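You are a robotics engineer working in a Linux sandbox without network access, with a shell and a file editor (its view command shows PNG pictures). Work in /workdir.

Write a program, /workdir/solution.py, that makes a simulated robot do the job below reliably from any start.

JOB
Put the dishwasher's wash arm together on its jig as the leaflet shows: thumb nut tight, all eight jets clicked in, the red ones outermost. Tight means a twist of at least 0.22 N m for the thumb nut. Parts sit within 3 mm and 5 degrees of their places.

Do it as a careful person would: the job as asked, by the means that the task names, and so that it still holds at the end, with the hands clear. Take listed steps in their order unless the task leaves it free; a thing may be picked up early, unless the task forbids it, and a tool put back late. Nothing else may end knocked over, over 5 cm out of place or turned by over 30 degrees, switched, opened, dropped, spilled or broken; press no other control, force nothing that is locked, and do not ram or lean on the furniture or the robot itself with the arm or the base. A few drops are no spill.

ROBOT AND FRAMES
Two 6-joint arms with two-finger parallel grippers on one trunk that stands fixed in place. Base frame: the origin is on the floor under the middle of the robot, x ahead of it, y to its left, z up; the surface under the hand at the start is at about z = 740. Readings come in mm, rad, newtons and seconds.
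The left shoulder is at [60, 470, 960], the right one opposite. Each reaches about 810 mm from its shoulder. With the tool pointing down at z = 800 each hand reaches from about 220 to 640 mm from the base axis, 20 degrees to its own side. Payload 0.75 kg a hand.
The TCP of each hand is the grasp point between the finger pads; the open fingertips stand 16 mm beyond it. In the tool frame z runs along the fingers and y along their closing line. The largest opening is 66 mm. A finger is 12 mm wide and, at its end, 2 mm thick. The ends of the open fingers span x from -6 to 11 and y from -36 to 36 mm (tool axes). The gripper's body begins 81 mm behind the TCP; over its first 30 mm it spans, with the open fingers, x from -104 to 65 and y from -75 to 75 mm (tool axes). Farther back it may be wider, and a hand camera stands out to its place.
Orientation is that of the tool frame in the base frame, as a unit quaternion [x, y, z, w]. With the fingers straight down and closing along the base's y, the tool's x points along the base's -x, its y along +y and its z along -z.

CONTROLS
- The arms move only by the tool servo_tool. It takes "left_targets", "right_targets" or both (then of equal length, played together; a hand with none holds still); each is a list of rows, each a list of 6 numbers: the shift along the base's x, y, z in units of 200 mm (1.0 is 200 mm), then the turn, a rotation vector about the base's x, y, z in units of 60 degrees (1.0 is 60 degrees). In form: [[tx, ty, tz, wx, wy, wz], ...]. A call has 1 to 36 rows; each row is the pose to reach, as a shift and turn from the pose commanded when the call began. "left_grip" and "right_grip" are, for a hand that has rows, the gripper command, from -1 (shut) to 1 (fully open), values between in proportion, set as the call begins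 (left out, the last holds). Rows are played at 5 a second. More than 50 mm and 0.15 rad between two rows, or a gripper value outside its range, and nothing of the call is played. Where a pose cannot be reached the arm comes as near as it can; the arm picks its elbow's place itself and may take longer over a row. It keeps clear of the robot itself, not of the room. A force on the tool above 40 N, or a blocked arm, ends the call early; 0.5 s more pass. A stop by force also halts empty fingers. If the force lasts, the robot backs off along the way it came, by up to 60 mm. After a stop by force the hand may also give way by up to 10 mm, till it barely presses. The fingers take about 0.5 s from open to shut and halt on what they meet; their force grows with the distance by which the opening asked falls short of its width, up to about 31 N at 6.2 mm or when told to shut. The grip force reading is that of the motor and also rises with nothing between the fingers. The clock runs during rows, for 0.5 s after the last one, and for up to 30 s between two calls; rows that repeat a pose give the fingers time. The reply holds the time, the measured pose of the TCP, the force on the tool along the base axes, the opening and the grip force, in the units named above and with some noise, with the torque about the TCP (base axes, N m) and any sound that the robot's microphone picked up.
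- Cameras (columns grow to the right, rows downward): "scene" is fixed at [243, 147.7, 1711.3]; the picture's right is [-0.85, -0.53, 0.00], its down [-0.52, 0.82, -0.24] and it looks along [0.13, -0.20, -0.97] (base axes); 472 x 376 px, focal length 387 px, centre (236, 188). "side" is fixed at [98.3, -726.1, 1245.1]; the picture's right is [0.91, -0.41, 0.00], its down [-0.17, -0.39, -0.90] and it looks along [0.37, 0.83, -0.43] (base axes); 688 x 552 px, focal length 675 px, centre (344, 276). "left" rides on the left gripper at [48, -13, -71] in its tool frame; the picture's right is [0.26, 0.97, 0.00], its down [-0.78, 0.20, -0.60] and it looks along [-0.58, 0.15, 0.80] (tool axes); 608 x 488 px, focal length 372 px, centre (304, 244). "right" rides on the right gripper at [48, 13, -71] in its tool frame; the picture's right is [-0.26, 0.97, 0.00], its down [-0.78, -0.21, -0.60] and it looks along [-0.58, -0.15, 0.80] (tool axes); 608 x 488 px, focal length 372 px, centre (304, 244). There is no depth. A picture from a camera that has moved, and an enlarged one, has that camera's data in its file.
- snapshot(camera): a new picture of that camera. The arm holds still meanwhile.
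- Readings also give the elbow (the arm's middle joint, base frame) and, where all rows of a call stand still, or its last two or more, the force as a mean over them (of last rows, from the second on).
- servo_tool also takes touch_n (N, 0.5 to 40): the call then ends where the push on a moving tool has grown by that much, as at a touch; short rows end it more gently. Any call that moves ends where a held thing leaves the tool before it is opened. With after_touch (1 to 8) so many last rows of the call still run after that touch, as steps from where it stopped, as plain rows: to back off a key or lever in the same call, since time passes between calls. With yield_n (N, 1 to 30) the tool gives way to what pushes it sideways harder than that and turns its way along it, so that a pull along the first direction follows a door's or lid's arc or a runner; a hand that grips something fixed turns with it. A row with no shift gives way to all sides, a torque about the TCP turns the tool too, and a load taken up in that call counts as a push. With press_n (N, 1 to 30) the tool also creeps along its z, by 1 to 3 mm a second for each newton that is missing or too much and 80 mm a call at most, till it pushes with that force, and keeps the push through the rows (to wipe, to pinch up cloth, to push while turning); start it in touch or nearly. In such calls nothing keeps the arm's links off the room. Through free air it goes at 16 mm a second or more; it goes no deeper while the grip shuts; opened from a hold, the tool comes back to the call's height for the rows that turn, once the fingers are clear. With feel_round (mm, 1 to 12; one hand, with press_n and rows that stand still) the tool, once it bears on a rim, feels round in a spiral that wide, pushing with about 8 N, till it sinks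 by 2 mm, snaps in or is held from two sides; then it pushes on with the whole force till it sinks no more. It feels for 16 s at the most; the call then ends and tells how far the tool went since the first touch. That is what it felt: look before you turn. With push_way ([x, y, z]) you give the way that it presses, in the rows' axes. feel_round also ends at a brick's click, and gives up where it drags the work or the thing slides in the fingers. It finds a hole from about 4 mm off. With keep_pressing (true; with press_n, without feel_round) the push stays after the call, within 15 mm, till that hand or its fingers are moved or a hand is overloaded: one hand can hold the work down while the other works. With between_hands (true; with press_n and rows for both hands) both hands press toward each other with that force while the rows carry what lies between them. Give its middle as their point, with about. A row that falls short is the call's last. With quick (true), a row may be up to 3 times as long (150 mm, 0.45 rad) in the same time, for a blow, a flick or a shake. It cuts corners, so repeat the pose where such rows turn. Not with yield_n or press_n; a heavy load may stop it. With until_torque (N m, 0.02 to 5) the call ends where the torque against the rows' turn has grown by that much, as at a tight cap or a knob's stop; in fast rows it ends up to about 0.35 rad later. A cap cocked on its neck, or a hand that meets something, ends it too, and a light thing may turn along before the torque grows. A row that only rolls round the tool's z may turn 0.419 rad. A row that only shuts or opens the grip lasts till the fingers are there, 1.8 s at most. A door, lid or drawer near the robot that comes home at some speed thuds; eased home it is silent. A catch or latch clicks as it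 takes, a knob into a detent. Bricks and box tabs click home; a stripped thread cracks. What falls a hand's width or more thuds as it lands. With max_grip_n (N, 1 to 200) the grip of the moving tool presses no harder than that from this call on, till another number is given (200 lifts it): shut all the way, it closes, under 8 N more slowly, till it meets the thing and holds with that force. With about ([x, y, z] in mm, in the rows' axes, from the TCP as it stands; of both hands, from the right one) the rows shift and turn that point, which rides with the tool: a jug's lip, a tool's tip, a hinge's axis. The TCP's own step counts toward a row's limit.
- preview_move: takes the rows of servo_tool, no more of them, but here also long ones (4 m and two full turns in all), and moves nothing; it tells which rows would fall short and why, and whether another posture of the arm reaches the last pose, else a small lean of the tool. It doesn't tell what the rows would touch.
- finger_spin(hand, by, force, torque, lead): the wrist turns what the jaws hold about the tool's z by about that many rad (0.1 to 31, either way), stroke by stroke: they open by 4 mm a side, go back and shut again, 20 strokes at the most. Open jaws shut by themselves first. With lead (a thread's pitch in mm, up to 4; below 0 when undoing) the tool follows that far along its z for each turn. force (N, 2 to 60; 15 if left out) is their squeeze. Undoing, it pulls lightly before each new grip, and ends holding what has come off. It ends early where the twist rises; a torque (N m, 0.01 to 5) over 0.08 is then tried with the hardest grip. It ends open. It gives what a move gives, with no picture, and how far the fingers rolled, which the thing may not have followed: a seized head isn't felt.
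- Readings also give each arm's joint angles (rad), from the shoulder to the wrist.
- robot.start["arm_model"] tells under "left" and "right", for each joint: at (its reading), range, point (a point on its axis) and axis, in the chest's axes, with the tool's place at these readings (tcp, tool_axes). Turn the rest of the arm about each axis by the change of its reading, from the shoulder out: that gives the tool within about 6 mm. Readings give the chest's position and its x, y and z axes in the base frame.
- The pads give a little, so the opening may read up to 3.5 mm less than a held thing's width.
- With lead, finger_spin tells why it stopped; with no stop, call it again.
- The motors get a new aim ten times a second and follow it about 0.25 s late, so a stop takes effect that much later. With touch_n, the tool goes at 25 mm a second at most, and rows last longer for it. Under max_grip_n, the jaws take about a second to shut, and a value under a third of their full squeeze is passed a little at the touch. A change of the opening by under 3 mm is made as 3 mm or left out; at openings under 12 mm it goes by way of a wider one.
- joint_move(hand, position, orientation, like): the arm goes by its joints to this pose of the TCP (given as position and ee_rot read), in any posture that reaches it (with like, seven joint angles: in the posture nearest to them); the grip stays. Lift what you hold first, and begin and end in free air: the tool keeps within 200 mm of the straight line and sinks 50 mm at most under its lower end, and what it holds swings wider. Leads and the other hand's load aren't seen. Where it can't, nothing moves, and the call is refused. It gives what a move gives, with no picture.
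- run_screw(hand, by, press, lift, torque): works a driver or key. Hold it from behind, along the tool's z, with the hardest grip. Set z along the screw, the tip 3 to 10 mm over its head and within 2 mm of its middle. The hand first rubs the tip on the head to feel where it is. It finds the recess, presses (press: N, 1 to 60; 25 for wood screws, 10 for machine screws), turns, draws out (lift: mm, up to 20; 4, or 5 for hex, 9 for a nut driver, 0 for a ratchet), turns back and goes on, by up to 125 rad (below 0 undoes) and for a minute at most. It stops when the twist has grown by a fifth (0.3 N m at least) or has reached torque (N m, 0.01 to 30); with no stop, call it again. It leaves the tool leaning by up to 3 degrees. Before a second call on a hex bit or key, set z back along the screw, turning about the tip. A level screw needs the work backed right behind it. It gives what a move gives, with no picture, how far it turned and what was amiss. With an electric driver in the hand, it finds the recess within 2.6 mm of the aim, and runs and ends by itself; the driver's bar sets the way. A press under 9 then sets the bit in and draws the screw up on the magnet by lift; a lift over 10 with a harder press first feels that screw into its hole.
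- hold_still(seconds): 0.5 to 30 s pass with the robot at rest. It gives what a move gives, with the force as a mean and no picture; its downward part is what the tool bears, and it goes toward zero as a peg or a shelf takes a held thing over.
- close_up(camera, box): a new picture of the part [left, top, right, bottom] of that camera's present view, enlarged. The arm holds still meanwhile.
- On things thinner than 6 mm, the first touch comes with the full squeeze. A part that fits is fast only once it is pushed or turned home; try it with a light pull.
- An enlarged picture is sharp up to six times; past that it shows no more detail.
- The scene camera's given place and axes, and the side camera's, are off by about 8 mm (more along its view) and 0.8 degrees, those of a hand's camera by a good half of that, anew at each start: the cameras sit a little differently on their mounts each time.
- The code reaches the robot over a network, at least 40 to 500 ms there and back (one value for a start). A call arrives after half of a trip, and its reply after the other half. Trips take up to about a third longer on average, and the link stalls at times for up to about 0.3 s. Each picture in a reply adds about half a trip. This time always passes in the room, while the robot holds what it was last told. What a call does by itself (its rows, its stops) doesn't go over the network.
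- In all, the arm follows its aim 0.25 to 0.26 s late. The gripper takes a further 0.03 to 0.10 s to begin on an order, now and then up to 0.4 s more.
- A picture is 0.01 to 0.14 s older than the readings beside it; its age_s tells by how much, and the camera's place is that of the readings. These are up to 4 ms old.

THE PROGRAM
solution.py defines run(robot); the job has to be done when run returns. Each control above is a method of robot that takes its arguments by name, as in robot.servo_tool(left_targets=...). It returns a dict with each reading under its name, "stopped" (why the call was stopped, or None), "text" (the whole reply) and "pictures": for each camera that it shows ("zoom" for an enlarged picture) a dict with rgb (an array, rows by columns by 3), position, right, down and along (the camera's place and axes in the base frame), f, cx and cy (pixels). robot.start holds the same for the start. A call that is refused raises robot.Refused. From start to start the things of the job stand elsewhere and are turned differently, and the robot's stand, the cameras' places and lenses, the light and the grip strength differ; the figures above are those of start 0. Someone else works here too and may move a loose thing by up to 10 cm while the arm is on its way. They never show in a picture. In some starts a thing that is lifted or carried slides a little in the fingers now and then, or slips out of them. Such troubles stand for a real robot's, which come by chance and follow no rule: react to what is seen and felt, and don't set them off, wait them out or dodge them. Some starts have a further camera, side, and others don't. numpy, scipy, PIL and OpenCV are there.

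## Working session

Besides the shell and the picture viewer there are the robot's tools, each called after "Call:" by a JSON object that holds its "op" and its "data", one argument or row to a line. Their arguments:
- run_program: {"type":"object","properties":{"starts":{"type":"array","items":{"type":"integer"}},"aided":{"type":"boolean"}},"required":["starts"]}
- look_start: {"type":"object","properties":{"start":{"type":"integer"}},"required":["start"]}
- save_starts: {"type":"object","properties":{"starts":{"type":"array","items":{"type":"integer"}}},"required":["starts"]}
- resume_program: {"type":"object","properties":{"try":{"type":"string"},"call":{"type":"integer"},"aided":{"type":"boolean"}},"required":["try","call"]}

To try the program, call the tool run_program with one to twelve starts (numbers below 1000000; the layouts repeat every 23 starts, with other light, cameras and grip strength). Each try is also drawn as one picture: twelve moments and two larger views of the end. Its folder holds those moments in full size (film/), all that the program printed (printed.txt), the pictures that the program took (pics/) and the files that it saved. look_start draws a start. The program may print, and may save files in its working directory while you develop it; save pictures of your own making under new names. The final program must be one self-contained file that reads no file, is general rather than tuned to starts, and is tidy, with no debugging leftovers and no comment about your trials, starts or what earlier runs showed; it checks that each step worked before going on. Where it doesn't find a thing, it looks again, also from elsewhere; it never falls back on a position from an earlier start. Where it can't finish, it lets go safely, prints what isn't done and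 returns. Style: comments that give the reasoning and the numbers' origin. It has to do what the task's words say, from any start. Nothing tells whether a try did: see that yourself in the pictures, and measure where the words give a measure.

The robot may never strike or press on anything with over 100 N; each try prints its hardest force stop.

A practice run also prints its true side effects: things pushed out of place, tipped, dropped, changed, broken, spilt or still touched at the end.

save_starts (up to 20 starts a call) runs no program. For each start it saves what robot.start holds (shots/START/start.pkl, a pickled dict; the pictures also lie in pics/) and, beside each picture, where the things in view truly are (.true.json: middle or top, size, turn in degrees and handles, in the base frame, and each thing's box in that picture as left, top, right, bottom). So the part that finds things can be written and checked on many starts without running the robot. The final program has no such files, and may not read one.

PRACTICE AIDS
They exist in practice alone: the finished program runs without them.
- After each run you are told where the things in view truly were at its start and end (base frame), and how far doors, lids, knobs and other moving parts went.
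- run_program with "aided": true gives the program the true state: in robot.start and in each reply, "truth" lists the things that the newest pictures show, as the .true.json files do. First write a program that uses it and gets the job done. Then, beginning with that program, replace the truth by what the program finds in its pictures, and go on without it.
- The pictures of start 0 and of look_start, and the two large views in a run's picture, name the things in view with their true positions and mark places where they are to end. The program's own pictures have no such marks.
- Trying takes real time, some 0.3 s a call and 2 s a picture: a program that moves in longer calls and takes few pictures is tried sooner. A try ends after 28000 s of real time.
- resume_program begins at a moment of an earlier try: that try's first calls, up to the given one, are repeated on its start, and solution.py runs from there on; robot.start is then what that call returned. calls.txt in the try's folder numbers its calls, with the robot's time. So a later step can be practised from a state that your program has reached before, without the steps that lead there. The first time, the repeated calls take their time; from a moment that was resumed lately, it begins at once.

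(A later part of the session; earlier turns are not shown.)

```bash
cd /workdir; dev/L 019 | sed 's/ lead.*//; s/ M \[.*//' | grep -v 'look .* score 0.[789]' | cut -c1-170
```

```text
 1 plan blue jet [362. 159. 750.] l[3.7: 2.5 l40 g5 > 1.2 l45 g14]
 14 locate blue jet 0.72 129 True 0.84
 14 TROUBLE click in a blue jet the blue jet can't be taken as it lies
 18 detour blue jet [325. -132. 749.] r[1.3: 0.7 l3 g14 > 0.6 l0 g14]
 30 locate blue jet 0.90 99 True 0.95
 35 reach 7 [-0.7 -0.27 -0.05 -0.13 0.23 -0.03]
 36 gripped 15.50 31.00
 38 #004 held blue jet [0.88] [-0.11 0.06 -0.18 0.02 0.31 0.62]
 45 #006 held blue jet [0.86] [-0.05 -0.03 0.19 -0.01 0.36 -0.15]
 50 reach 5 [0.23 0.84 -0.37 -0. -0.07 0.37]
 52 plan blue jet [360. -203. 750.] r[1.9: 0.8 l45 g14 > 1.1 l45 g14]
 60 #007 look right unsure 0.013 score 0.62 [0.58 0.16 0.23 0.01 0.05 0.03]
 60 locate blue jet 0.35 130 False 0.88
 61 locate blue jet 0.79 130 True 0.92
 65 reach 6 [-0.51 -0.82 0.01 -0.17 0.05 0.16]
 67 gripped 15.50 31.00
 70 #009 held blue jet [0.79] [-0.04 -0. -0.18 0.03 0.26 0.]
 78 CHECKPOINT blue jet over call 367 clock 663.00
 79 #011 held blue jet [0.79] [-0.02 -0.04 0.03 0.24 0.12 0.22]
 79 line up [6.03 -3.39 -6.16 0.98 -3.58 -0.03]
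 81 #013 held blue jet [0.78] [-0.01 -0. 0. 0.03 -0.04 0.02]
 81 line up [0.16 0.11 0.37 -0.11 -0.04 0.]
 82 lower 0 off [-0.1 -0.65 14.19] tilt 0.1 F [2. 0. 1.6]
 83 lower 0 off [-0.66 -0.46 12.45] tilt 0.2 F [0.5 -0.1 1.3]
 84 lower 0 off [-0.56 -0.74 8.98] tilt 0.2 F [-0.3 -0.3 1.4]
 85 lower 0 off [0.36 -0.07 8.2] tilt 0.6 F [0.3 0. 1.4]
 87 lower 0 off [0.1 0.45 7.67] tilt 0.6 F [-0.7 -0.6 4.2]
 89 lower 0 off [0.19 0.59 7.32] tilt 0.8 F [-3.6 -3.8 9.1]
 89 left 7.28
 91 push off [0.4 0.81 7.26] tilt 0.9 F [-6.1 -6.2 13.5]
 93 push off [0.77 1.23 7.38] tilt 1.0 F [-9. -7.6 17.]
 95 push off [1.01 1.53 7.33] tilt 1.2 F [-8.4 -7.9 18.3]
 97 push off [1.24 1.75 7.25] tilt 1.5 F [-11.2 -8.4 20.4]
 99 push off [1.49 2.31 7.] tilt 1.7 F [-11.1 -8.7 21.8]
 101 TEXT servo_tool heard: snap
 101 push off [0.97 1.31 -2.21] tilt 1.1 F [-7.7 -5.4 16.3]
 103 push off [1.16 1.21 -2.44] tilt 1.2 F [-8.5 -7.8 17.9]
 105 push off [1.3 1.19 -2.51] tilt 1.4 F [-11.6 -9.3 21.9]
 107 push off [1.41 1.19 -2.59] tilt 1.5 F [-13.9 -12. 24.4]
 109 push off [1.49 1.17 -2.57] tilt 1.8 F [-14. -13.3 25.9]
 111 push off [1.66 1.6 -2.65] tilt 2.1 F [-13.2 -13.3 27.1]
 113 push off [1.72 1.71 -2.85] tilt 2.2 F [-16.3 -13.9 28.2]
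 115 #014 look right unsure 0.005 score 0.69 [-0.65 -0.24 0.35 -0.02 -0.01 -0.1]
 115 #015 held blue jet [0.77] [0.7 -0.03 -2.15 0.93 -2.68 1.01]
 115 pushed off [0.96 0.41 -0.51] tilt 1.1 F [-16.3 -13.9 28.2]
 130 seat (np.float64(0.7725940184159712), 88) [0.38 0.02 -0.79]
 130 CHECKPOINT blue jet done call 393 clock 689.20
 134 detour blue jet [384. -115. 749.] r[1.5: 0.7 l14 g14 > 0.6 l15 g14]
 140 locate blue jet 0.86 100 True 0.96
 145 reach 5 [-0.73 -0.48 0.6 -0.03 0.27 -0.03]
 146 gripped 15.50 31.40
 149 #018 held blue jet [0.77] [0.81 -0.01 -0.3 0.08 0.2 -0.35]
 160 #020 held blue jet [0.8] [0.07 0.01 -0.19 -0.04 -0.17 0.17]
 166 reach 7 [0.55 1.35 -0.24 0.35 -0.12 0.14]
 170 plan blue jet [299. -222. 750.] r[2.0: 0.9 l45 g14 > 1.1 l45 g14]
 177 #021 look right unsure 0.011 score 0.64 [-0.44 -0.01 -0.64 0.04 -0.27 0.06]
 177 locate blue jet 0.43 134 False 0.86
 178 locate blue jet 0.80 130 True 0.92
 181 reach 4 [-0.15 0.67 -0.7 0.06 0.19 0.16]
 182 gripped 15.50 30.60
 185 #023 held blue jet [0.79] [0.54 -0.01 -0.03 -0.37 0.73 -0.39]
 192 CHECKPOINT blue jet over call 435 clock 766.30
 193 #025 held blue jet [0.76] [-0.03 -0. -0. 0.15 0.05 0.13]
 193 line up [1.2 -1.87 -8.65 0.82 -2.36 -0.02]
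 196 #027 held blue jet [0.8] [0.01 -0.01 -0. 0.04 0.04 0.01]
 196 line up [-0.29 -0.37 -1.81 0.15 0.05 0.]
 197 lower 0 off [-0.46 -0.65 16.7] tilt 0.2 F [1.4 -0.7 1.]
 198 lower 0 off [-1.03 -1.06 14.25] tilt 0.3 F [-0.2 -0.1 1.]
 199 lower 0 off [-1.45 -1.58 11.01] tilt 0.5 F [-1.1 -0.7 1.2]
 199 lower 0 off [0.86 -0.18 11.] tilt 0.5 F [-1.1 0.4 0.8]
 200 lower 0 off [0.27 0.13 8.19] tilt 0.5 F [-0.9 -0.2 1.]
 202 lower 0 off [-0.03 -0.07 7.63] tilt 0.2 F [-0.4 0.9 2.5]
 204 lower 0 off [-0.11 0.05 3.89] tilt 0.1 F [-0.6 -0.1 1.9]
 206 lower 0 off [-0.15 0.24 1.64] tilt 0.0 F [0.7 -0.2 1.7]
 207 lower 0 off [-0.04 0.43 1.15] tilt 0.1 F [0.2 -1.5 2.7]
 209 lower 0 off [0.2 0.64 0.86] tilt 0.3 F [-2.7 -2.5 5.9]
 209 left 0.80
 211 push off [0.62 0.62 0.8] tilt 0.4 F [-3.9 -4.1 9.5]
 213 push off [0.74 0.73 0.59] tilt 0.5 F [-6.3 -6.6 12.2]
 215 push off [0.87 0.94 0.43] tilt 0.8 F [-10. -9.3 15.5]
 217 push off [1.28 1.41 0.47] tilt 1.2 F [-12.3 -10.8 18.9]
 219 push off [1.32 1.72 0.08] tilt 1.3 F [-13.6 -11.3 20.6]
 221 TEXT servo_tool heard: snap
 221 push off [1.1 1.88 -1.49] tilt 1.4 F [-14.2 -13.6 21.8]
 223 push off [1.04 1.88 -1.9] tilt 1.5 F [-14.8 -15.5 23.5]
 225 push off [1.01 1.84 -2.12] tilt 1.6 F [-16.2 -15.2 25.6]
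 227 push off [1.1 2. -2.37] tilt 1.9 F [-17.8 -17.5 27.6]
 232 TEXT servo_tool stops so far: 1, the hardest at 41 N | stopped in row 1 (right hand): the force on the tool passed its limit at 41 N (the readings are from after the
 232 TROUBLE click in a blue jet the right arm was stopped: stopped in row 1 (right hand): the force on the tool passed its limit at 41 N (the readings are from after the
 239 TEXT servo_tool heard: pop | stops so far: 1, the hardest at 41 N
 244 TEXT servo_tool stops so far: 1, the hardest at 41 N
 245 #029 held blue jet [0.79] [0.32 0.01 -1.67 -0.91 2.23 -0.83]
 246 TEXT servo_tool stops so far: 1, the hardest at 41 N
 247 TEXT servo_tool stops so far: 1, the hardest at 41 N
 248 TEXT servo_tool stops so far: 1, the hardest at 41 N
 248 TEXT servo_tool stops so far: 1, the hardest at 41 N
 249 TEXT servo_tool stops so far: 1, the hardest at 41 N
 250 TEXT servo_tool stops so far: 1, the hardest at 41 N
 250 reach 6 [0.08 0.3 -0.4 0.1 0.21 -0.2]
 252 TEXT servo_tool stops so far: 1, the hardest at 41 N
 253 TEXT servo_tool stops so far: 1, the hardest at 41 N
 254 TEXT servo_tool stops so far: 1, the hardest at 41 N
 257 TEXT servo_tool stops so far: 1, the hardest at 41 N
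 258 TEXT servo_tool stops so far: 1, the hardest at 41 N
 266 plan blue jet [358. -205. 750.] r[1.9: 0.8 l45 g14 > 1.2 l45 g14]
 267 TEXT servo_tool stops so far: 1, the hardest at 41 N
 272 TEXT servo_tool stops so far: 1, the hardest at 41 N
 274 TEXT servo_tool stops so far: 1, the hardest at 41 N
 275 locate blue jet 0.79 123 True 0.92
 276 TEXT servo_tool stops so far: 1, the hardest at 41 N
 276 TEXT servo_tool stops so far: 1, the hardest at 41 N
 277 TEXT servo_tool stops so far: 1, the hardest at 41 N
 277 TEXT servo_tool stops so far: 1, the hardest at 41 N
 278 TEXT servo_tool stops so far: 1, the hardest at 41 N
 278 reach 4 [-0.58 -0.2 0.05 -0.22 -0.04 -0.08]
 279 TEXT servo_tool stops so far: 1, the hardest at 41 N
 279 gripped 15.50 30.80
 281 TEXT servo_tool stops so far: 1, the hardest at 41 N
 282 #031 held blue jet [0.79] [0.4 -0. -0.14 0.09 0.48 0.07]
 286 TEXT servo_tool stops so far: 1, the hardest at 41 N
 290 TEXT servo_tool stops so far: 1, the hardest at 41 N
 292 TEXT servo_tool stops so far: 1, the hardest at 41 N
 292 CHECKPOINT blue jet over call 499 clock 853.80
 293 #033 held blue jet [0.81] [0.08 0. -0.14 0.21 0.13 0.18]
 293 line up [1.33 -0.73 -8.35 1.25 -0.24 -0.]
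 294 TEXT servo_tool stops so far: 1, the hardest at 41 N
 294 lower 0 off [-0.58 1.1 24.49] tilt 0.5 F [0.4 0.7 0.3]
 295 TEXT servo_tool stops so far: 1, the hardest at 41 N
 295 lower 0 off [-0.33 1.09 20.24] tilt 0.5 F [0.9 0.3 0.8]
 295 TEXT servo_tool stops so far: 1, the hardest at 41 N
 295 lower 0 off [-0.1 0.53 16.06] tilt 0.1 F [0.1 1. 1.1]
 297 TEXT servo_tool stops so far: 1, the hardest at 41 N
 297 lower 0 off [0.15 -0. 14.28] tilt 0.1 F [0. 1.5 1.1]
 297 TEXT servo_tool stops so far: 1, the hardest at 41 N
 297 lower 0 off [0.12 -0.62 12.05] tilt 0.1 F [0.7 0.6 1.7]
 298 TEXT servo_tool stops so far: 1, the hardest at 41 N
 298 lower 0 off [-0.86 -0.81 8.86] tilt 0.2 F [0.1 -1. 1.6]
 301 TEXT servo_tool stops so far: 1, the hardest at 41 N
 301 lower 0 off [-0.73 -0.12 7.57] tilt 0.2 F [-0.3 -0.6 2.1]
 303 TEXT servo_tool stops so far: 1, the hardest at 41 N
 303 lower 0 off [-0.66 -0.06 3.8] tilt 0.1 F [-0.2 -1.1 1.9]
 305 TEXT servo_tool stops so far: 1, the hardest at 41 N
 305 lower 0 off [-0.64 0.02 1.8] tilt 0.1 F [-0.3 0.7 1.2]
 307 TEXT servo_tool stops so far: 1, the hardest at 41 N
 307 lower 0 off [-0.46 0.21 1.32] tilt 0.2 F [-0.5 -0.4 1.6]
 308 TEXT servo_tool stops so far: 1, the hardest at 41 N
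 308 lower 0 off [0.3 0.19 1.14] tilt 0.4 F [-1.2 -0.8 4.7]
 310 TEXT servo_tool stops so far: 1, the hardest at 41 N
 310 lower 0 off [0.41 0.28 1.06] tilt 0.5 F [-4. -3.7 8.5]
 310 left 0.98
 312 TEXT servo_tool stops so far: 1, the hardest at 41 N
 312 push off [0.63 0.55 0.87] tilt 0.7 F [-7.3 -4.1 12.6]
 314 TEXT servo_tool stops so far: 1, the hardest at 41 N
 314 push off [0.77 0.54 0.77] tilt 0.8 F [-9.7 -7.1 15.]
 316 TEXT servo_tool stops so far: 1, the hardest at 41 N
 316 push off [0.87 0.59 0.71] tilt 1.0 F [-10.9 -6.6 18.]
 319 TEXT servo_tool stops so far: 1, the hardest at 41 N
 319 push off [0.82 0.78 0.72] tilt 1.2 F [-11.4 -7.7 19.1]
 321 TEXT servo_tool stops so far: 1, the hardest at 41 N
 321 push off [1.03 0.76 0.63] tilt 1.4 F [-14.5 -10.7 20.9]
 323 TEXT servo_tool stops so far: 1, the hardest at 41 N
 323 push off [1.38 0.83 0.34] tilt 1.5 F [-16.3 -11.8 23.2]
 326 TEXT servo_tool stops so far: 1, the hardest at 41 N
 326 push off [1.81 0.5 0.04] tilt 1.7 F [-15.5 -12.8 25.6]
 328 TEXT servo_tool stops so far: 1, the hardest at 41 N
 328 push off [2.02 0.49 -0.03] tilt 1.7 F [-15.4 -12.4 25.9]
 330 TEXT servo_tool stops so far: 1, the hardest at 41 N
 330 push off [2.32 0.46 -0.41] tilt 1.9 F [-15.3 -12.1 28.1]
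 331 #034 look right unsure 0.005 score 0.46 [-0.73 0.1 0.46 0.04 -0.06 -0.08]
 332 #036 held blue jet [0.8] [0.21 0.05 -1.04 -0.72 -2.66 -0.78]
 332 pushed off [1.05 -0.31 0.11] tilt 1.3 F [-15.3 -12.1 28.1]
 335 TEXT servo_tool stops so far: 1, the hardest at 41 N
 339 TEXT servo_tool stops so far: 1, the hardest at 41 N
 340 TEXT servo_tool stops so far: 1, the hardest at 41 N
 341 seat (np.float64(0.8422745014059132), 116) [0.23 -0.36 0.17]
 341 CHECKPOINT blue jet done call 526 clock 880.40
 344 detour blue jet [250. 122. 749.] l[3.1: 0.6 l15 g14 > 1.5 l30 g14]
 346 TEXT servo_tool stops so far: 1, the hardest at 41 N
 349 TEXT servo_tool stops so far: 1, the hardest at 41 N
 349 TEXT servo_tool stops so far: 1, the hardest at 41 N
 352 TEXT servo_tool stops so far: 1, the hardest at 41 N
 352 TEXT servo_tool stops so far: 1, the hardest at 41 N
 353 locate blue jet 0.77 118 True 0.89
 354 TEXT servo_tool stops so far: 1, the hardest at 41 N
 355 TEXT servo_tool stops so far: 1, the hardest at 41 N
 355 TEXT servo_tool stops so far: 1, the hardest at 41 N
 356 TEXT servo_tool stops so far: 1, the hardest at 41 N
 357 TEXT servo_tool stops so far: 1, the hardest at 41 N
 357 TEXT servo_tool stops so far: 1, the hardest at 41 N
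 358 TEXT servo_tool stops so far: 1, the hardest at 41 N
 359 TEXT servo_tool stops so far: 1, the hardest at 41 N
 359 reach 7 [0.08 0.11 0.51 -0.05 0.17 0.4]
 360 TEXT servo_tool stops so far: 1, the hardest at 41 N
 360 gripped 26.80 31.10
 362 TEXT servo_tool stops so far: 1, the hardest at 41 N
 363 #039 held blue jet [0.82] [0.5 0.58 0.62 0.95 0.13 0.61]
 368 TEXT servo_tool stops so far: 1, the hardest at 41 N
 372 TEXT servo_tool stops so far: 1, the hardest at 41 N
 375 TEXT servo_tool stops so far: 1, the hardest at 41 N
 378 TEXT servo_tool stops so far: 1, the hardest at 41 N
 379 #041 held blue jet [0.82] [-0.82 0.28 1.67 -0.8 -8.87 -0.74]
 380 TEXT servo_tool stops so far: 1, the hardest at 41 N
 381 TEXT servo_tool stops so far: 1, the hardest at 41 N
 382 TEXT servo_tool stops so far: 1, the hardest at 41 N
 382 reach 3 [0.73 0.37 -0.39 0.36 0.13 0.33]
 383 TEXT servo_tool stops so far: 1, the hardest at 41 N
 384 TEXT servo_tool stops so far: 1, the hardest at 41 N
 385 plan blue jet [320. -162. 750.] r[2.5: 1.3 l45 g14 > 1.2 l45 g14]
 385 TEXT servo_tool stops so far: 1, the hardest at 41 N
 388 TEXT servo_tool stops so far: 1, the hardest at 41 N
 391 TEXT servo_tool stops so far: 1, the hardest at 41 N
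 392 TEXT servo_tool stops so far: 1, the hardest at 41 N
 394 TEXT servo_tool stops so far: 1, the hardest at 41 N
 396 TEXT servo_tool stops so far: 1, the hardest at 41 N
 396 locate blue jet 0.17 104 False 0.57
 398 TEXT servo_tool stops so far: 1, the hardest at 41 N
 398 locate blue jet 0.78 128 False 0.88
 398 TROUBLE click in a blue jet the blue jet can't be taken as it lies
 401 detour blue jet [320. -157. 750.] r[1.2: 0.6 l2 g14 > 0.6 l0 g14]
 403 TEXT servo_tool stops so far: 1, the hardest at 41 N
 405 TEXT servo_tool stops so far: 1, the hardest at 41 N
 406 TEXT servo_tool stops so far: 1, the hardest at 41 N
 406 #044 look right unsure 0.012 score 0.61 [0.29 1.26 -0.46 0.36 -0.08 0.05]
 406 locate blue jet 0.29 110 False 0.86
 409 TEXT servo_tool stops so far: 1, the hardest at 41 N
 411 TEXT servo_tool stops so far: 1, the hardest at 41 N
 414 TEXT servo_tool stops so far: 1, the hardest at 41 N
 417 TEXT servo_tool stops so far: 1, the hardest at 41 N
 419 TEXT servo_tool stops so far: 1, the hardest at 41 N
 419 TEXT servo_tool stops so far: 1, the hardest at 41 N
 420 TEXT servo_tool stops so far: 1, the hardest at 41 N
 421 TEXT servo_tool stops so far: 1, the hardest at 41 N
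 421 TEXT servo_tool stops so far: 1, the hardest at 41 N
 422 TEXT servo_tool stops so far: 1, the hardest at 41 N
 422 reach 5 [-1.15 0.21 -0.39 -0.18 0.12 0.12]
 423 TEXT servo_tool stops so far: 1, the hardest at 41 N
 423 gripped 0.00 24.40
 424 TEXT servo_tool stops so far: 1, the hardest at 41 N
 425 TROUBLE click in a blue jet the blue jet isn't in the fingers
 426 TEXT servo_tool stops so far: 1, the hardest at 41 N
 428 TEXT servo_tool stops so far: 1, the hardest at 41 N
 429 TEXT servo_tool stops so far: 1, the hardest at 41 N
 439 detour blue jet [277. -163. 749.] r[1.2: 0.6 l0 g14 > 0.6 l0 g14]
 442 TEXT servo_tool stops so far: 1, the hardest at 41 N
 444 TEXT servo_tool stops so far: 1, the hardest at 41 N
 445 locate blue jet 0.78 98 True 0.94
 446 TEXT servo_tool stops so far: 1, the hardest at 41 N
 446 TEXT servo_tool stops so far: 1, the hardest at 41 N
 447 TEXT servo_tool stops so far: 1, the hardest at 41 N
 447 TEXT servo_tool stops so far: 1, the hardest at 41 N
 448 TEXT servo_tool stops so far: 1, the hardest at 41 N
 448 reach 4 [0.39 1.16 0.74 -0.18 0.24 -0.15]
 449 TEXT servo_tool stops so far: 1, the hardest at 41 N
 449 gripped 15.50 31.10
 451 TEXT servo_tool stops so far: 1, the hardest at 41 N
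 452 #046 held blue jet [0.68, 0.69, 0.69, 0.45, 0.38] [0.16 -0.02 -0.23 -0.04 0.13 -0.38]
 457 TEXT servo_tool stops so far: 1, the hardest at 41 N
 458 #047 look right unsure 0.010 score 0.47 [-0.38 0.78 0.04 -0.04 0.09 0.08]
 458 #048 look right unsure 0.041 score 0.53 [-3.19 -0.03 0.24 -0. -0.21 0.37]
 458 #049 held blue jet [0.85] [0. 0.03 0.04 0.01 0.43 -0.25]
 459 TEXT servo_tool stops so far: 1, the hardest at 41 N
 460 TEXT servo_tool stops so far: 1, the hardest at 41 N
 461 TEXT servo_tool stops so far: 1, the hardest at 41 N
 462 TEXT servo_tool stops so far: 1, the hardest at 41 N
 463 TEXT servo_tool stops so far: 1, the hardest at 41 N
 463 reach 5 [-1.01 -0.63 -0.27 -0.85 0.65 -0.08]
 464 TEXT servo_tool stops so far: 1, the hardest at 41 N
 466 TEXT servo_tool stops so far: 1, the hardest at 41 N
 466 plan blue jet [341. -221. 750.] r[2.7: 1.5 l45 g14 > 1.2 l45 g14]
 467 TEXT servo_tool stops so far: 1, the hardest at 41 N
 469 TEXT servo_tool stops so far: 1, the hardest at 41 N
 470 locate blue jet 0.82 132 True 0.89
 471 TEXT servo_tool stops so far: 1, the hardest at 41 N
 471 locate blue jet 0.80 128 True 0.87
 472 TEXT servo_tool stops so far: 1, the hardest at 41 N
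 473 TEXT servo_tool stops so far: 1, the hardest at 41 N
 473 TEXT servo_tool stops so far: 1, the hardest at 41 N
 474 TEXT servo_tool stops so far: 1, the hardest at 41 N
 474 TEXT servo_tool stops so far: 1, the hardest at 41 N
 475 TEXT servo_tool stops so far: 1, the hardest at 41 N
 475 reach 5 [-0.45 -0.33 -0.27 0.23 0.03 -0.24]
 477 TEXT servo_tool stops so far: 1, the hardest at 41 N
 477 gripped 15.50 31.10
 479 TEXT servo_tool stops so far: 1, the hardest at 41 N
 479 #052 held blue jet [0.81] [-0.55 -0.01 0.34 0.41 -0.1 0.38]
 484 TEXT servo_tool stops so far: 1, the hardest at 41 N
 488 TEXT servo_tool stops so far: 1, the hardest at 41 N
 488 CHECKPOINT blue jet over call 630 clock 1071.90
 488 #054 held blue jet [0.79] [-0.07 -0.04 0.14 0.12 0.41 0.11]
 488 line up [16.41 -4.24 5.27 1.3 -4.68 -0.05]
 490 TEXT servo_tool stops so far: 1, the hardest at 41 N
 491 #056 held blue jet [0.79] [-0.02 0.01 0. -0.03 -0.09 -0.06]
 491 line up [1.24 0.43 2.3 0.05 -0.53 -0.]
 492 TEXT servo_tool stops so far: 1, the hardest at 41 N
 492 lower 0 off [1.19 0.18 16.52] tilt 0.3 F [-0.7 0. 0.9]
 493 TEXT servo_tool stops so far: 1, the hardest at 41 N
 493 lower 0 off [1.54 -0.5 15.74] tilt 0.2 F [-1.3 -1.2 0.4]
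 494 TEXT servo_tool stops so far: 1, the hardest at 41 N
 494 lower 0 off [1.65 -0.99 14.78] tilt 0.4 F [-0.7 -1. 1.1]
 495 TEXT servo_tool stops so far: 1, the hardest at 41 N
 495 lower 0 off [0.48 -0.05 11.75] tilt 0.2 F [-1.6 -0.9 1.6]
 496 TEXT servo_tool stops so far: 1, the hardest at 41 N
 496 lower 0 off [0.26 -0.16 10.47] tilt 0.3 F [-0.8 -0.8 0.6]
 496 TEXT servo_tool stops so far: 1, the hardest at 41 N
 496 lower 0 off [0.43 1.44 9.65] tilt 0.5 F [-0.8 0.7 0.7]
 497 TEXT servo_tool stops so far: 1, the hardest at 41 N
 497 lower 0 off [-0.1 0.68 6.29] tilt 0.2 F [-1.8 -0.8 1.]
 498 TEXT servo_tool stops so far: 1, the hardest at 41 N
 498 lower 0 off [-0.3 0.45 3.89] tilt 0.3 F [-0.6 -0.1 1.]
 500 TEXT servo_tool stops so far: 1, the hardest at 41 N
 500 lower 0 off [-0.3 0.16 1.41] tilt 0.4 F [0.2 -0.6 1.1]
 502 TEXT servo_tool stops so far: 1, the hardest at 41 N
 502 lower 0 off [-0.19 0.56 0.61] tilt 0.5 F [-0.6 -1.1 3.4]
 504 TEXT servo_tool stops so far: 1, the hardest at 41 N
 504 lower 0 off [0.26 0.92 0.68] tilt 0.7 F [-2.2 -1.8 4.3]
 505 TEXT servo_tool stops so far: 1, the hardest at 41 N
 505 lower 0 off [0.38 0.85 0.77] tilt 0.8 F [-3.1 -1.9 7.1]
 505 left 0.60
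 507 TEXT servo_tool stops so far: 1, the hardest at 41 N
 507 push off [0.49 1.04 0.7] tilt 0.8 F [-7.5 -6.4 10.9]
 509 TEXT servo_tool stops so far: 1, the hardest at 41 N
 509 push off [0.62 1.15 0.63] tilt 1.0 F [-8.6 -8.8 12.8]
 511 TEXT servo_tool stops so far: 1, the hardest at 41 N
 511 push off [0.76 1.36 0.44] tilt 1.1 F [-10.6 -10.9 18.1]
 513 TEXT servo_tool stops so far: 1, the hardest at 41 N
 513 push off [0.97 1.38 0.24] tilt 1.3 F [-13. -12.7 18.9]
 515 TEXT servo_tool stops so far: 1, the hardest at 41 N
 515 push off [0.99 1.58 0.07] tilt 1.4 F [-14.6 -13.3 19.2]
 516 TEXT servo_tool stops so far: 1, the hardest at 41 N
 516 push off [1.03 1.9 -0.22] tilt 1.6 F [-14.7 -15. 21.5]
 518 TEXT servo_tool stops so far: 1, the hardest at 41 N
 518 push off [0.94 2.38 -0.86] tilt 1.7 F [-16.3 -16.1 24.7]
 520 TEXT servo_tool heard: snap | stops so far: 1, the hardest at 41 N
 520 push off [0.75 2.49 -2.27] tilt 1.8 F [-19. -17. 25.7]
 522 TEXT servo_tool stops so far: 1, the hardest at 41 N
 522 push off [0.87 2.6 -2.47] tilt 1.9 F [-20.2 -18.4 27.5]
 526 TEXT servo_tool stops so far: 2, the hardest at 42 N | stopped in row 1 (right hand): the force on the tool passed its limit at 42 N (the readings are from after the
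 526 TROUBLE click in a blue jet the right arm was stopped: stopped in row 1 (right hand): the force on the tool passed its limit at 42 N (the readings are from after the
 530 TEXT servo_tool stops so far: 3, the hardest at 42 N | stopped in row 5 (right hand): the force on the tool passed its limit at 40 N (the readings are from after the
 533 TEXT servo_tool stops so far: 4, the hardest at 42 N | stopped in row 5 (right hand): the force on the tool passed its limit at 40 N (the readings are from after the
 533 TROUBLE click in a blue jet the right arm was stopped: stopped in row 5 (right hand): the force on the tool passed its limit at 40 N (the readings are from after the
 537 TEXT servo_tool stops so far: 4, the hardest at 42 N
 542 TEXT servo_tool stops so far: 4, the hardest at 42 N
 544 TEXT servo_tool stops so far: 4, the hardest at 42 N
 545 TEXT servo_tool stops so far: 4, the hardest at 42 N
 555 detour blue jet [362. 159. 750.] l[3.1: 0.7 l1 g14 > 1.5 l30 g14]
 557 TEXT servo_tool stops so far: 4, the hardest at 42 N
 560 TEXT servo_tool stops so far: 4, the hardest at 42 N
 560 locate blue jet 0.84 113 True 0.89
 561 TEXT servo_tool stops so far: 4, the hardest at 42 N
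 562 TEXT servo_tool stops so far: 4, the hardest at 42 N
 563 TEXT servo_tool stops so far: 4, the hardest at 42 N
 563 TEXT servo_tool stops so far: 4, the hardest at 42 N
 564 TEXT servo_tool stops so far: 4, the hardest at 42 N
 564 reach 4 [-1.24 0.47 -0.74 0.26 0.39 -0.23]
 565 TEXT servo_tool stops so far: 4, the hardest at 42 N
 565 gripped 26.80 31.00
 567 TEXT servo_tool stops so far: 4, the hardest at 42 N
 568 #058 held blue jet [0.8] [-0.01 0.65 0.25 0.43 0.03 -0.1]
 573 TEXT servo_tool stops so far: 4, the hardest at 42 N
 577 TEXT servo_tool stops so far: 4, the hardest at 42 N
 580 TEXT servo_tool stops so far: 4, the hardest at 42 N
 581 #060 held blue jet [0.84] [-0.84 0.29 1.82 0.06 -6.44 -0.28]
 582 TEXT servo_tool stops so far: 4, the hardest at 42 N
 583 TEXT servo_tool stops so far: 4, the hardest at 42 N
 584 TEXT servo_tool stops so far: 4, the hardest at 42 N
 585 TEXT servo_tool stops so far: 4, the hardest at 42 N
 586 TEXT servo_tool stops so far: 4, the hardest at 42 N
 586 TEXT servo_tool stops so far: 4, the hardest at 42 N
 586 reach 6 [-1.1 -1.25 0.46 -0.05 0.05 -0.04]
 588 TEXT servo_tool stops so far: 4, the hardest at 42 N
 589 TEXT servo_tool stops so far: 4, the hardest at 42 N
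 589 plan blue jet [322. -160. 750.] r[2.5: 1.3 l45 g14 > 1.2 l45 g9]
 590 TEXT servo_tool stops so far: 4, the hardest at 42 N
 593 TEXT servo_tool stops so far: 4, the hardest at 42 N
 596 TEXT servo_tool stops so far: 4, the hardest at 42 N
 597 TEXT servo_tool stops so far: 4, the hardest at 42 N
 599 TEXT servo_tool stops so far: 4, the hardest at 42 N
 601 TEXT servo_tool stops so far: 4, the hardest at 42 N
 602 locate blue jet 0.75 126 False 0.86
 602 TROUBLE click in a blue jet the blue jet can't be taken as it lies
 603 TEXT servo_tool stops so far: 4, the hardest at 42 N
 605 TEXT servo_tool stops so far: 4, the hardest at 42 N
 606 TEXT servo_tool stops so far: 4, the hardest at 42 N
 614 plan blue jet [321. -158. 750.] r[2.5: 1.3 l44 g14 > 1.2 l45 g9]
 614 TEXT servo_tool stops so far: 4, the hardest at 42 N
 617 TEXT servo_tool stops so far: 4, the hardest at 42 N
 619 TEXT servo_tool stops so far: 4, the hardest at 42 N
 620 locate blue jet 0.75 131 False 0.88
 620 TROUBLE click in a blue jet the blue jet can't be taken as it lies
```

```bash
cd /workdir && ls && wc -l src/*.py dev/*.py
```

```text
dev
pics
runs
shots
solution.py
src
start0
    84 src/p1_base.py
   202 src/p2_shapes.py
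   189 src/p3_vision.py
   322 src/p4_arm.py
   212 src/p5_survey.py
   131 src/p6_bench.py
   155 src/p7_plan.py
   164 src/p8_moves.py
   249 src/p9_job.py
    10 dev/an1.py
    10 dev/an2.py
    20 dev/an3.py
     4 dev/build.py
    32 dev/cal1.py
    26 dev/cal2.py
    62 dev/devhook.py
    27 dev/drv.py
    21 dev/e1.py
     7 dev/e10.py
     3 dev/e11.py
    17 dev/e12.py
    15 dev/e2.py
    22 dev/e3.py
    42 dev/e4.py
    35 dev/e5.py
    10 dev/e6.py
    11 dev/e7.py
     7 dev/e8.py
    39 dev/e9.py
    44 dev/fing1.py
    19 dev/fing2.py
    71 dev/geo1.py
    13 dev/geo2.py
    10 dev/geo3.py
    42 dev/kin.py
    12 dev/lib.py
    14 dev/mm.py
    15 dev/mont.py
     3 dev/surv.py
     9 dev/t1.py
    20 dev/t2.py
    21 dev/t3.py
    21 dev/t4.py
    15 dev/t5.py
    14 dev/truth.py
   116 dev/vis0.py
  2587 total
```

```bash
cd /workdir && cat src/p1_base.py src/p2_shapes.py
```

```text
import copy

import cv2
import numpy as np
from scipy.spatial import ConvexHull
from scipy.spatial.transform import Rotation

X_AXIS, Y_AXIS, UP = np.eye(3)
DEG = np.pi / 180


def log(*a, **k): pass
def state(*a, **k): pass
def checkpoint(*a, **k): pass


# ---------------------------------------------------------------- poses (4 x 4 matrices, mm)

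def unit(v):
    return np.asarray(v, float) / (np.linalg.norm(v) + 1e-12)


def turn(vector):
    """Rotation matrix of a rotation vector."""
    return cv2.Rodrigues(np.array(vector, float).reshape(3))[0]


def turn_of(R):
    """Rotation vector of a rotation matrix."""
    return Rotation.from_matrix(R).as_rotvec()


def angle_between(a, b):
    return float(np.arccos(np.clip(unit(a) @ unit(b), -1, 1)))


def heading(angle):
    return np.array([np.cos(angle), np.sin(angle), 0.0])


def pose(p=(0, 0, 0), R=None):
    T = np.eye(4)
    T[:3, 3] = p
    if R is not None:
        T[:3, :3] = R
    return T


def inverse(T):
    return pose(-T[:3, :3].T @ T[:3, 3], T[:3, :3].T)


def apply(T, points):
    return np.asarray(points, float) @ T[:3, :3].T + T[:3, 3]


def nudged(T, step):
    """T shifted by step[:3] and turned about its own origin by step[3:] (outer axes)."""
    return pose(T[:3, 3] + step[:3], turn(step[3:]) @ T[:3, :3])


def shifted(T, shift):
    return pose(T[:3, 3] + shift, T[:3, :3])


def step_between(A, B):
    """The step for which nudged(A, step) is B."""
    return np.r_[B[:3, 3] - A[:3, 3], turn_of(B[:3, :3] @ A[:3, :3].T)]


def turned_about(T, point, vector):
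    R = turn(vector)
    return pose(point + R @ (T[:3, 3] - point), R @ T[:3, :3])


def axes_along(z, y=None):
    """Right-handed axes with this z, and a y as near to the given one as can be."""
    z = unit(z)
    if y is None:
        y = np.cross(UP, z) if abs(z[2]) < 0.9 else Y_AXIS
    x = unit(np.cross(y, z))
    return np.column_stack([x, np.cross(z, x), z])


# ---------------------------------------------------------------- shapes of the things

class Shape:
    """What a thing shows (edges, sampled each mm) and what it fills (convex solids)."""

    def __init__(self):
        self.edges = np.zeros((0, 7))      # point, tangent, count along the edge
        self.cones = []                    # (z0, r0, z1, r1): their outline depends on the eye
        self.solids = []                   # planes (n, d), inside where n.x + d < 0
        self.hulls = []                    # the corners of each solid
        self.corners = np.zeros((0, 3))

    def line(self, a, b):
        self.edges = np.vstack([self.edges, line_samples(a, b)])
        return self

    def circle(self, z, r, x=0.0, y=0.0):
        n = max(12, int(2 * np.pi * r))
        a = np.arange(n) * 2 * np.pi / n
        self.edges = np.vstack([self.edges, np.column_stack(
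            [x + r * np.cos(a), y + r * np.sin(a), np.full(n, z), -np.sin(a), np.cos(a), 0 * a, np.arange(n)])])
        return self

    def rectangle(self, z, hx, hy, x=0.0, rounding=0.0):
        for s in (-1, 1):
            self.line([x - hx + rounding, s * hy, z], [x + hx - rounding, s * hy, z])
            self.line([x + s * hx, rounding - hy, z], [x + s * hx, hy - rounding, z])
        return self

    def hull(self, points):
        planes = ConvexHull(points).equations
        self.solids.append(planes[np.unique(np.round(planes, 4), axis=0, return_index=True)[1]])
        self.hulls.append(points)
        self.corners = np.vstack(self.hulls)
        self.low, self.high = self.corners.min(0), self.corners.max(0)
        return self

    def box(self, xs, ys, zs):
        return self.hull(np.array([[x, y, z] for x in xs for y in ys for z in zs], float))

    def lathe(self, profile, rims):
        """A round, convex piece about z from (z, radius) pairs; rims lists those that show as a circle."""
        a = np.arange(16) * np.pi / 8
        self.hull(np.array([[r * np.cos(t), r * np.sin(t), z] for z, r in profile for t in a]))
        self.cones += [(*low, *high) for low, high in zip(profile, profile[1:])]
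        for i in rims:
            self.circle(*profile[i])
        return self

    def skin(self, spacing):
        """Points all over its surface."""
        points = []
        for corners in self.hulls:
            for a, b, c in corners[ConvexHull(corners).simplices]:
                n = int(2 * max(np.linalg.norm([a - b, b - c, c - a], axis=1)) / spacing) + 1
                i, j = np.triu_indices(n + 1)
                points.append(a + np.outer(i, b - a) / n + np.outer(n - j, c - a) / n)
        points = np.vstack(points)
        return np.vstack([self.corners, points[np.unique(np.round(points / spacing), axis=0, return_index=True)[1]]])

    def samples(self, eye):
        """All edge samples as seen from eye (own frame): the fixed ones and the round outlines."""
        out = [self.edges]
        for z0, r0, z1, r1 in self.cones:
            cosine = (r0 + (r1 - r0) / (z1 - z0) * (eye[2] - z0)) / (np.hypot(*eye[:2]) + 1e-9)
            if abs(cosine) < 1:
                for s in (-1, 1):
                    u = heading(np.arctan2(eye[1], eye[0]) + s * np.arccos(cosine))
                    out.append(line_samples(r0 * u + z0 * UP, r1 * u + z1 * UP))
        return np.vstack(out)


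def line_samples(a, b):
    a, b = np.array(a, float), np.array(b, float)
    n = max(1, int(np.linalg.norm(b - a)))
    k = np.arange(n)
    return np.column_stack([a + np.outer((k + 0.5) / n, b - a), np.tile(unit(b - a), (n, 1)), k])


# The dimensions (mm) were measured on enlarged pictures of the parts. Each thing has its origin
# in the middle of its underside, a jet in the middle of its head's cylinder, z from stem to tip.
HUB_TOP, FLANGE, BAR, ARM_HEIGHT, RING_HEIGHT, SPINDLE_TOP = 30.0, 8.0, 18.0, 28.0, 12.0, 91.3
BLUE_HOLES, RED_HOLES = (-118, -82, -46, 46, 82, 118), (-154, 154)
JET_RADIUS, JET_END, JET_SHOULDER, JET_TIP = 8.5, -16.5, -6.5, 11.5


def jig_shape():
    s = Shape().box((-114.2, 114.2), (-34.4, 34.4), (0, 6)).rectangle(6, 114.2, 34.4)
    s.lathe([(6, 20), (HUB_TOP, 20)], [1]).lathe([(HUB_TOP, 4.9), (90, 4.9), (SPINDLE_TOP, 4)], [0, 2])
    for x in (-98, 98):
        s.box((x - 4.3, x + 4.3), (-23, 23), (6, 37.5)).rectangle(6, 4.3, 23, x)
        for side in (-1, 1):
            s.circle(8, 3.9, np.sign(x) * 60, side * 25)
            s.hull(np.array([[x + dx, side * y, z] for dx in (-4.3, 4.3) for y in (16.6, 23) for z in (37.5, 45)]
                            + [[x + dx, side * y, 51.4] for dx in (-2.5, 2.5) for y in (20.5, 23)]))
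            for dx in (-4.3, 4.3):
                s.line([x + dx, side * 23, 6], [x + dx, side * 23, 45])
                s.line([x + dx, side * 16.6, 37.5], [x + dx, side * 16.6, 45])
            s.line([x + side * 4.3, -16.6, 37.5], [x + side * 4.3, 16.6, 37.5])
    return s


def arm_shape():
    s = Shape().box((-172, 172), (-16, 16), (0, BAR)).rectangle(BAR, 172, 15.8, rounding=8)
    s.lathe([(BAR, 15.8), (ARM_HEIGHT, 15.8)], [1]).circle(ARM_HEIGHT - 1, 9.5)
    for x in BLUE_HOLES + RED_HOLES:
        s.circle(BAR, 6.05 if x in RED_HOLES else 4.63, x)
    return s


def drainer_shape():
    s = Shape().box((-90, 90), (-42, 42), (0, 16)).rectangle(16, 90, 42).rectangle(0, 90, 42)
    for x in (-70.5, -23.5, 23.5, 70.5):       # the holes that look the same either way round
        s.circle(16, 5.03, x, np.sign(x) * 23.5)
    return s


def jet_shape(stem):
    return (Shape().lathe([(JET_END, stem - 1.38), (JET_END + 2.5, stem), (JET_SHOULDER, stem)], [0])
            .lathe([(JET_SHOULDER, JET_RADIUS), (6.5, JET_RADIUS), (JET_TIP, 5.0)], [0, 1, 2]))


SHAPES = {
    "jig": jig_shape(),
    "wash arm": arm_shape(),
    "drainer": drainer_shape(),
    "mat": Shape().box((-256, 256), (-190, 190), (-3, -1)).rectangle(0, 256, 190, rounding=16),
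    "tray": Shape().box((-63, 63), (-53, 53), (0, 31)),
    "bush": Shape().lathe([(0, 17), (FLANGE, 17)], [0, 1]).lathe([(FLANGE, 9), (32.6, 9), (34, 7.8)], [1])
    .circle(34, 5.3),
    "thrust ring": Shape().lathe([(0, 16), (RING_HEIGHT, 16)], [0, 1]).circle(RING_HEIGHT, 6.1),
    "thumb nut": Shape().lathe([(0, 11), (6, 11)], [0]).lathe([(6, 17), (18, 16.8)], [0, 1]).circle(17.3, 5.6),
    "blue jet": jet_shape(4.5),
    "red jet": jet_shape(6.05),
}


def finger_corners(gap, side, back):
    """Corners of a finger's section, back mm behind its end, in the tool frame.

    The finger is a wedge; the slopes were fitted to its outline in the hand camera."""
    return np.array([[x, side * (gap / 2 + y), 16 - back]
                     for x in (FINGER_X - 5 - 0.384 * back, FINGER_X + 5 + 0.192 * back)
                     for y in (0.108 * back - 0.07, 1.4 + 0.445 * back)])


FINGER_X = 4.2


def finger_shape(gap):
    s = Shape()
    for side in (-1, 1):
        end, middle, root = (finger_corners(gap, side, back) for back in (0, 42, 58))
        s.hull(np.vstack([end, middle]))
        # The rounded root bulges toward the camera; it only hides, its outline isn't used.
        s.hull(np.vstack([middle] + [root + [dx, 0, dz] for dx in (0, 9) for dz in (4, -14)]))
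        s.line(end[0], middle[0]).line(end[3], middle[3]).line(end[0], end[2]).line(end[1], end[3])
    return s


def hand_skins():
    """Points on one finger (shut, on the +y side) and on the rest of the hand, in the tool frame.

    The body's boxes were read off pictures of the hand: rail, wrist, the block at -x, the camera."""
    finger = Shape().hull(np.vstack([finger_corners(0, 1, back) for back in (0, 30)])).skin(2.5)
    root = Shape().hull(np.vstack([finger_corners(0, 1, back) for back in (30, 52)])).box((-22, 24), (4, 28), (-70, -36))
    body = (Shape().box((-24, 24), (-76, 76), (-102, -66)).box((-30, 26), (-32, 32), (-215, -102))
            .box((-108, -60), (-24, 24), (-140, -92)).box((-60, -30), (-20, 20), (-140, -108))
            .box((24, 66), (-24, 24), (-94, -66)))
    return np.vstack([finger, root.skin(7)]), body.skin(11)


FINGER_SKIN, BODY_SKIN = hand_skins()


class Thing:
    def __init__(self, kind, T, shape=None):
        self.kind, self.T, self.shape = kind, T, shape or SHAPES[kind]
        self.fitted = False                # sits in its place of the assembly

    @property
    def p(self):
        return self.T[:3, 3]

    @property
    def axis(self):
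        return self.T[:3, 2]

    def moved(self, T):
        """A stand-in of this thing at another pose."""
        return Thing(self.kind, T, self.shape)

    def ball(self):
        low, high = self.shape.low, self.shape.high
        return apply(self.T, (low + high) / 2), np.linalg.norm(high - low) / 2

    def distance(self, points):
        """About how far the points are outside it (below 0: inside)."""
        local = apply(inverse(self.T), points)
        return np.min([(local @ P[:, :3].T + P[:, 3]).max(-1) for P in self.shape.solids], axis=0)
```

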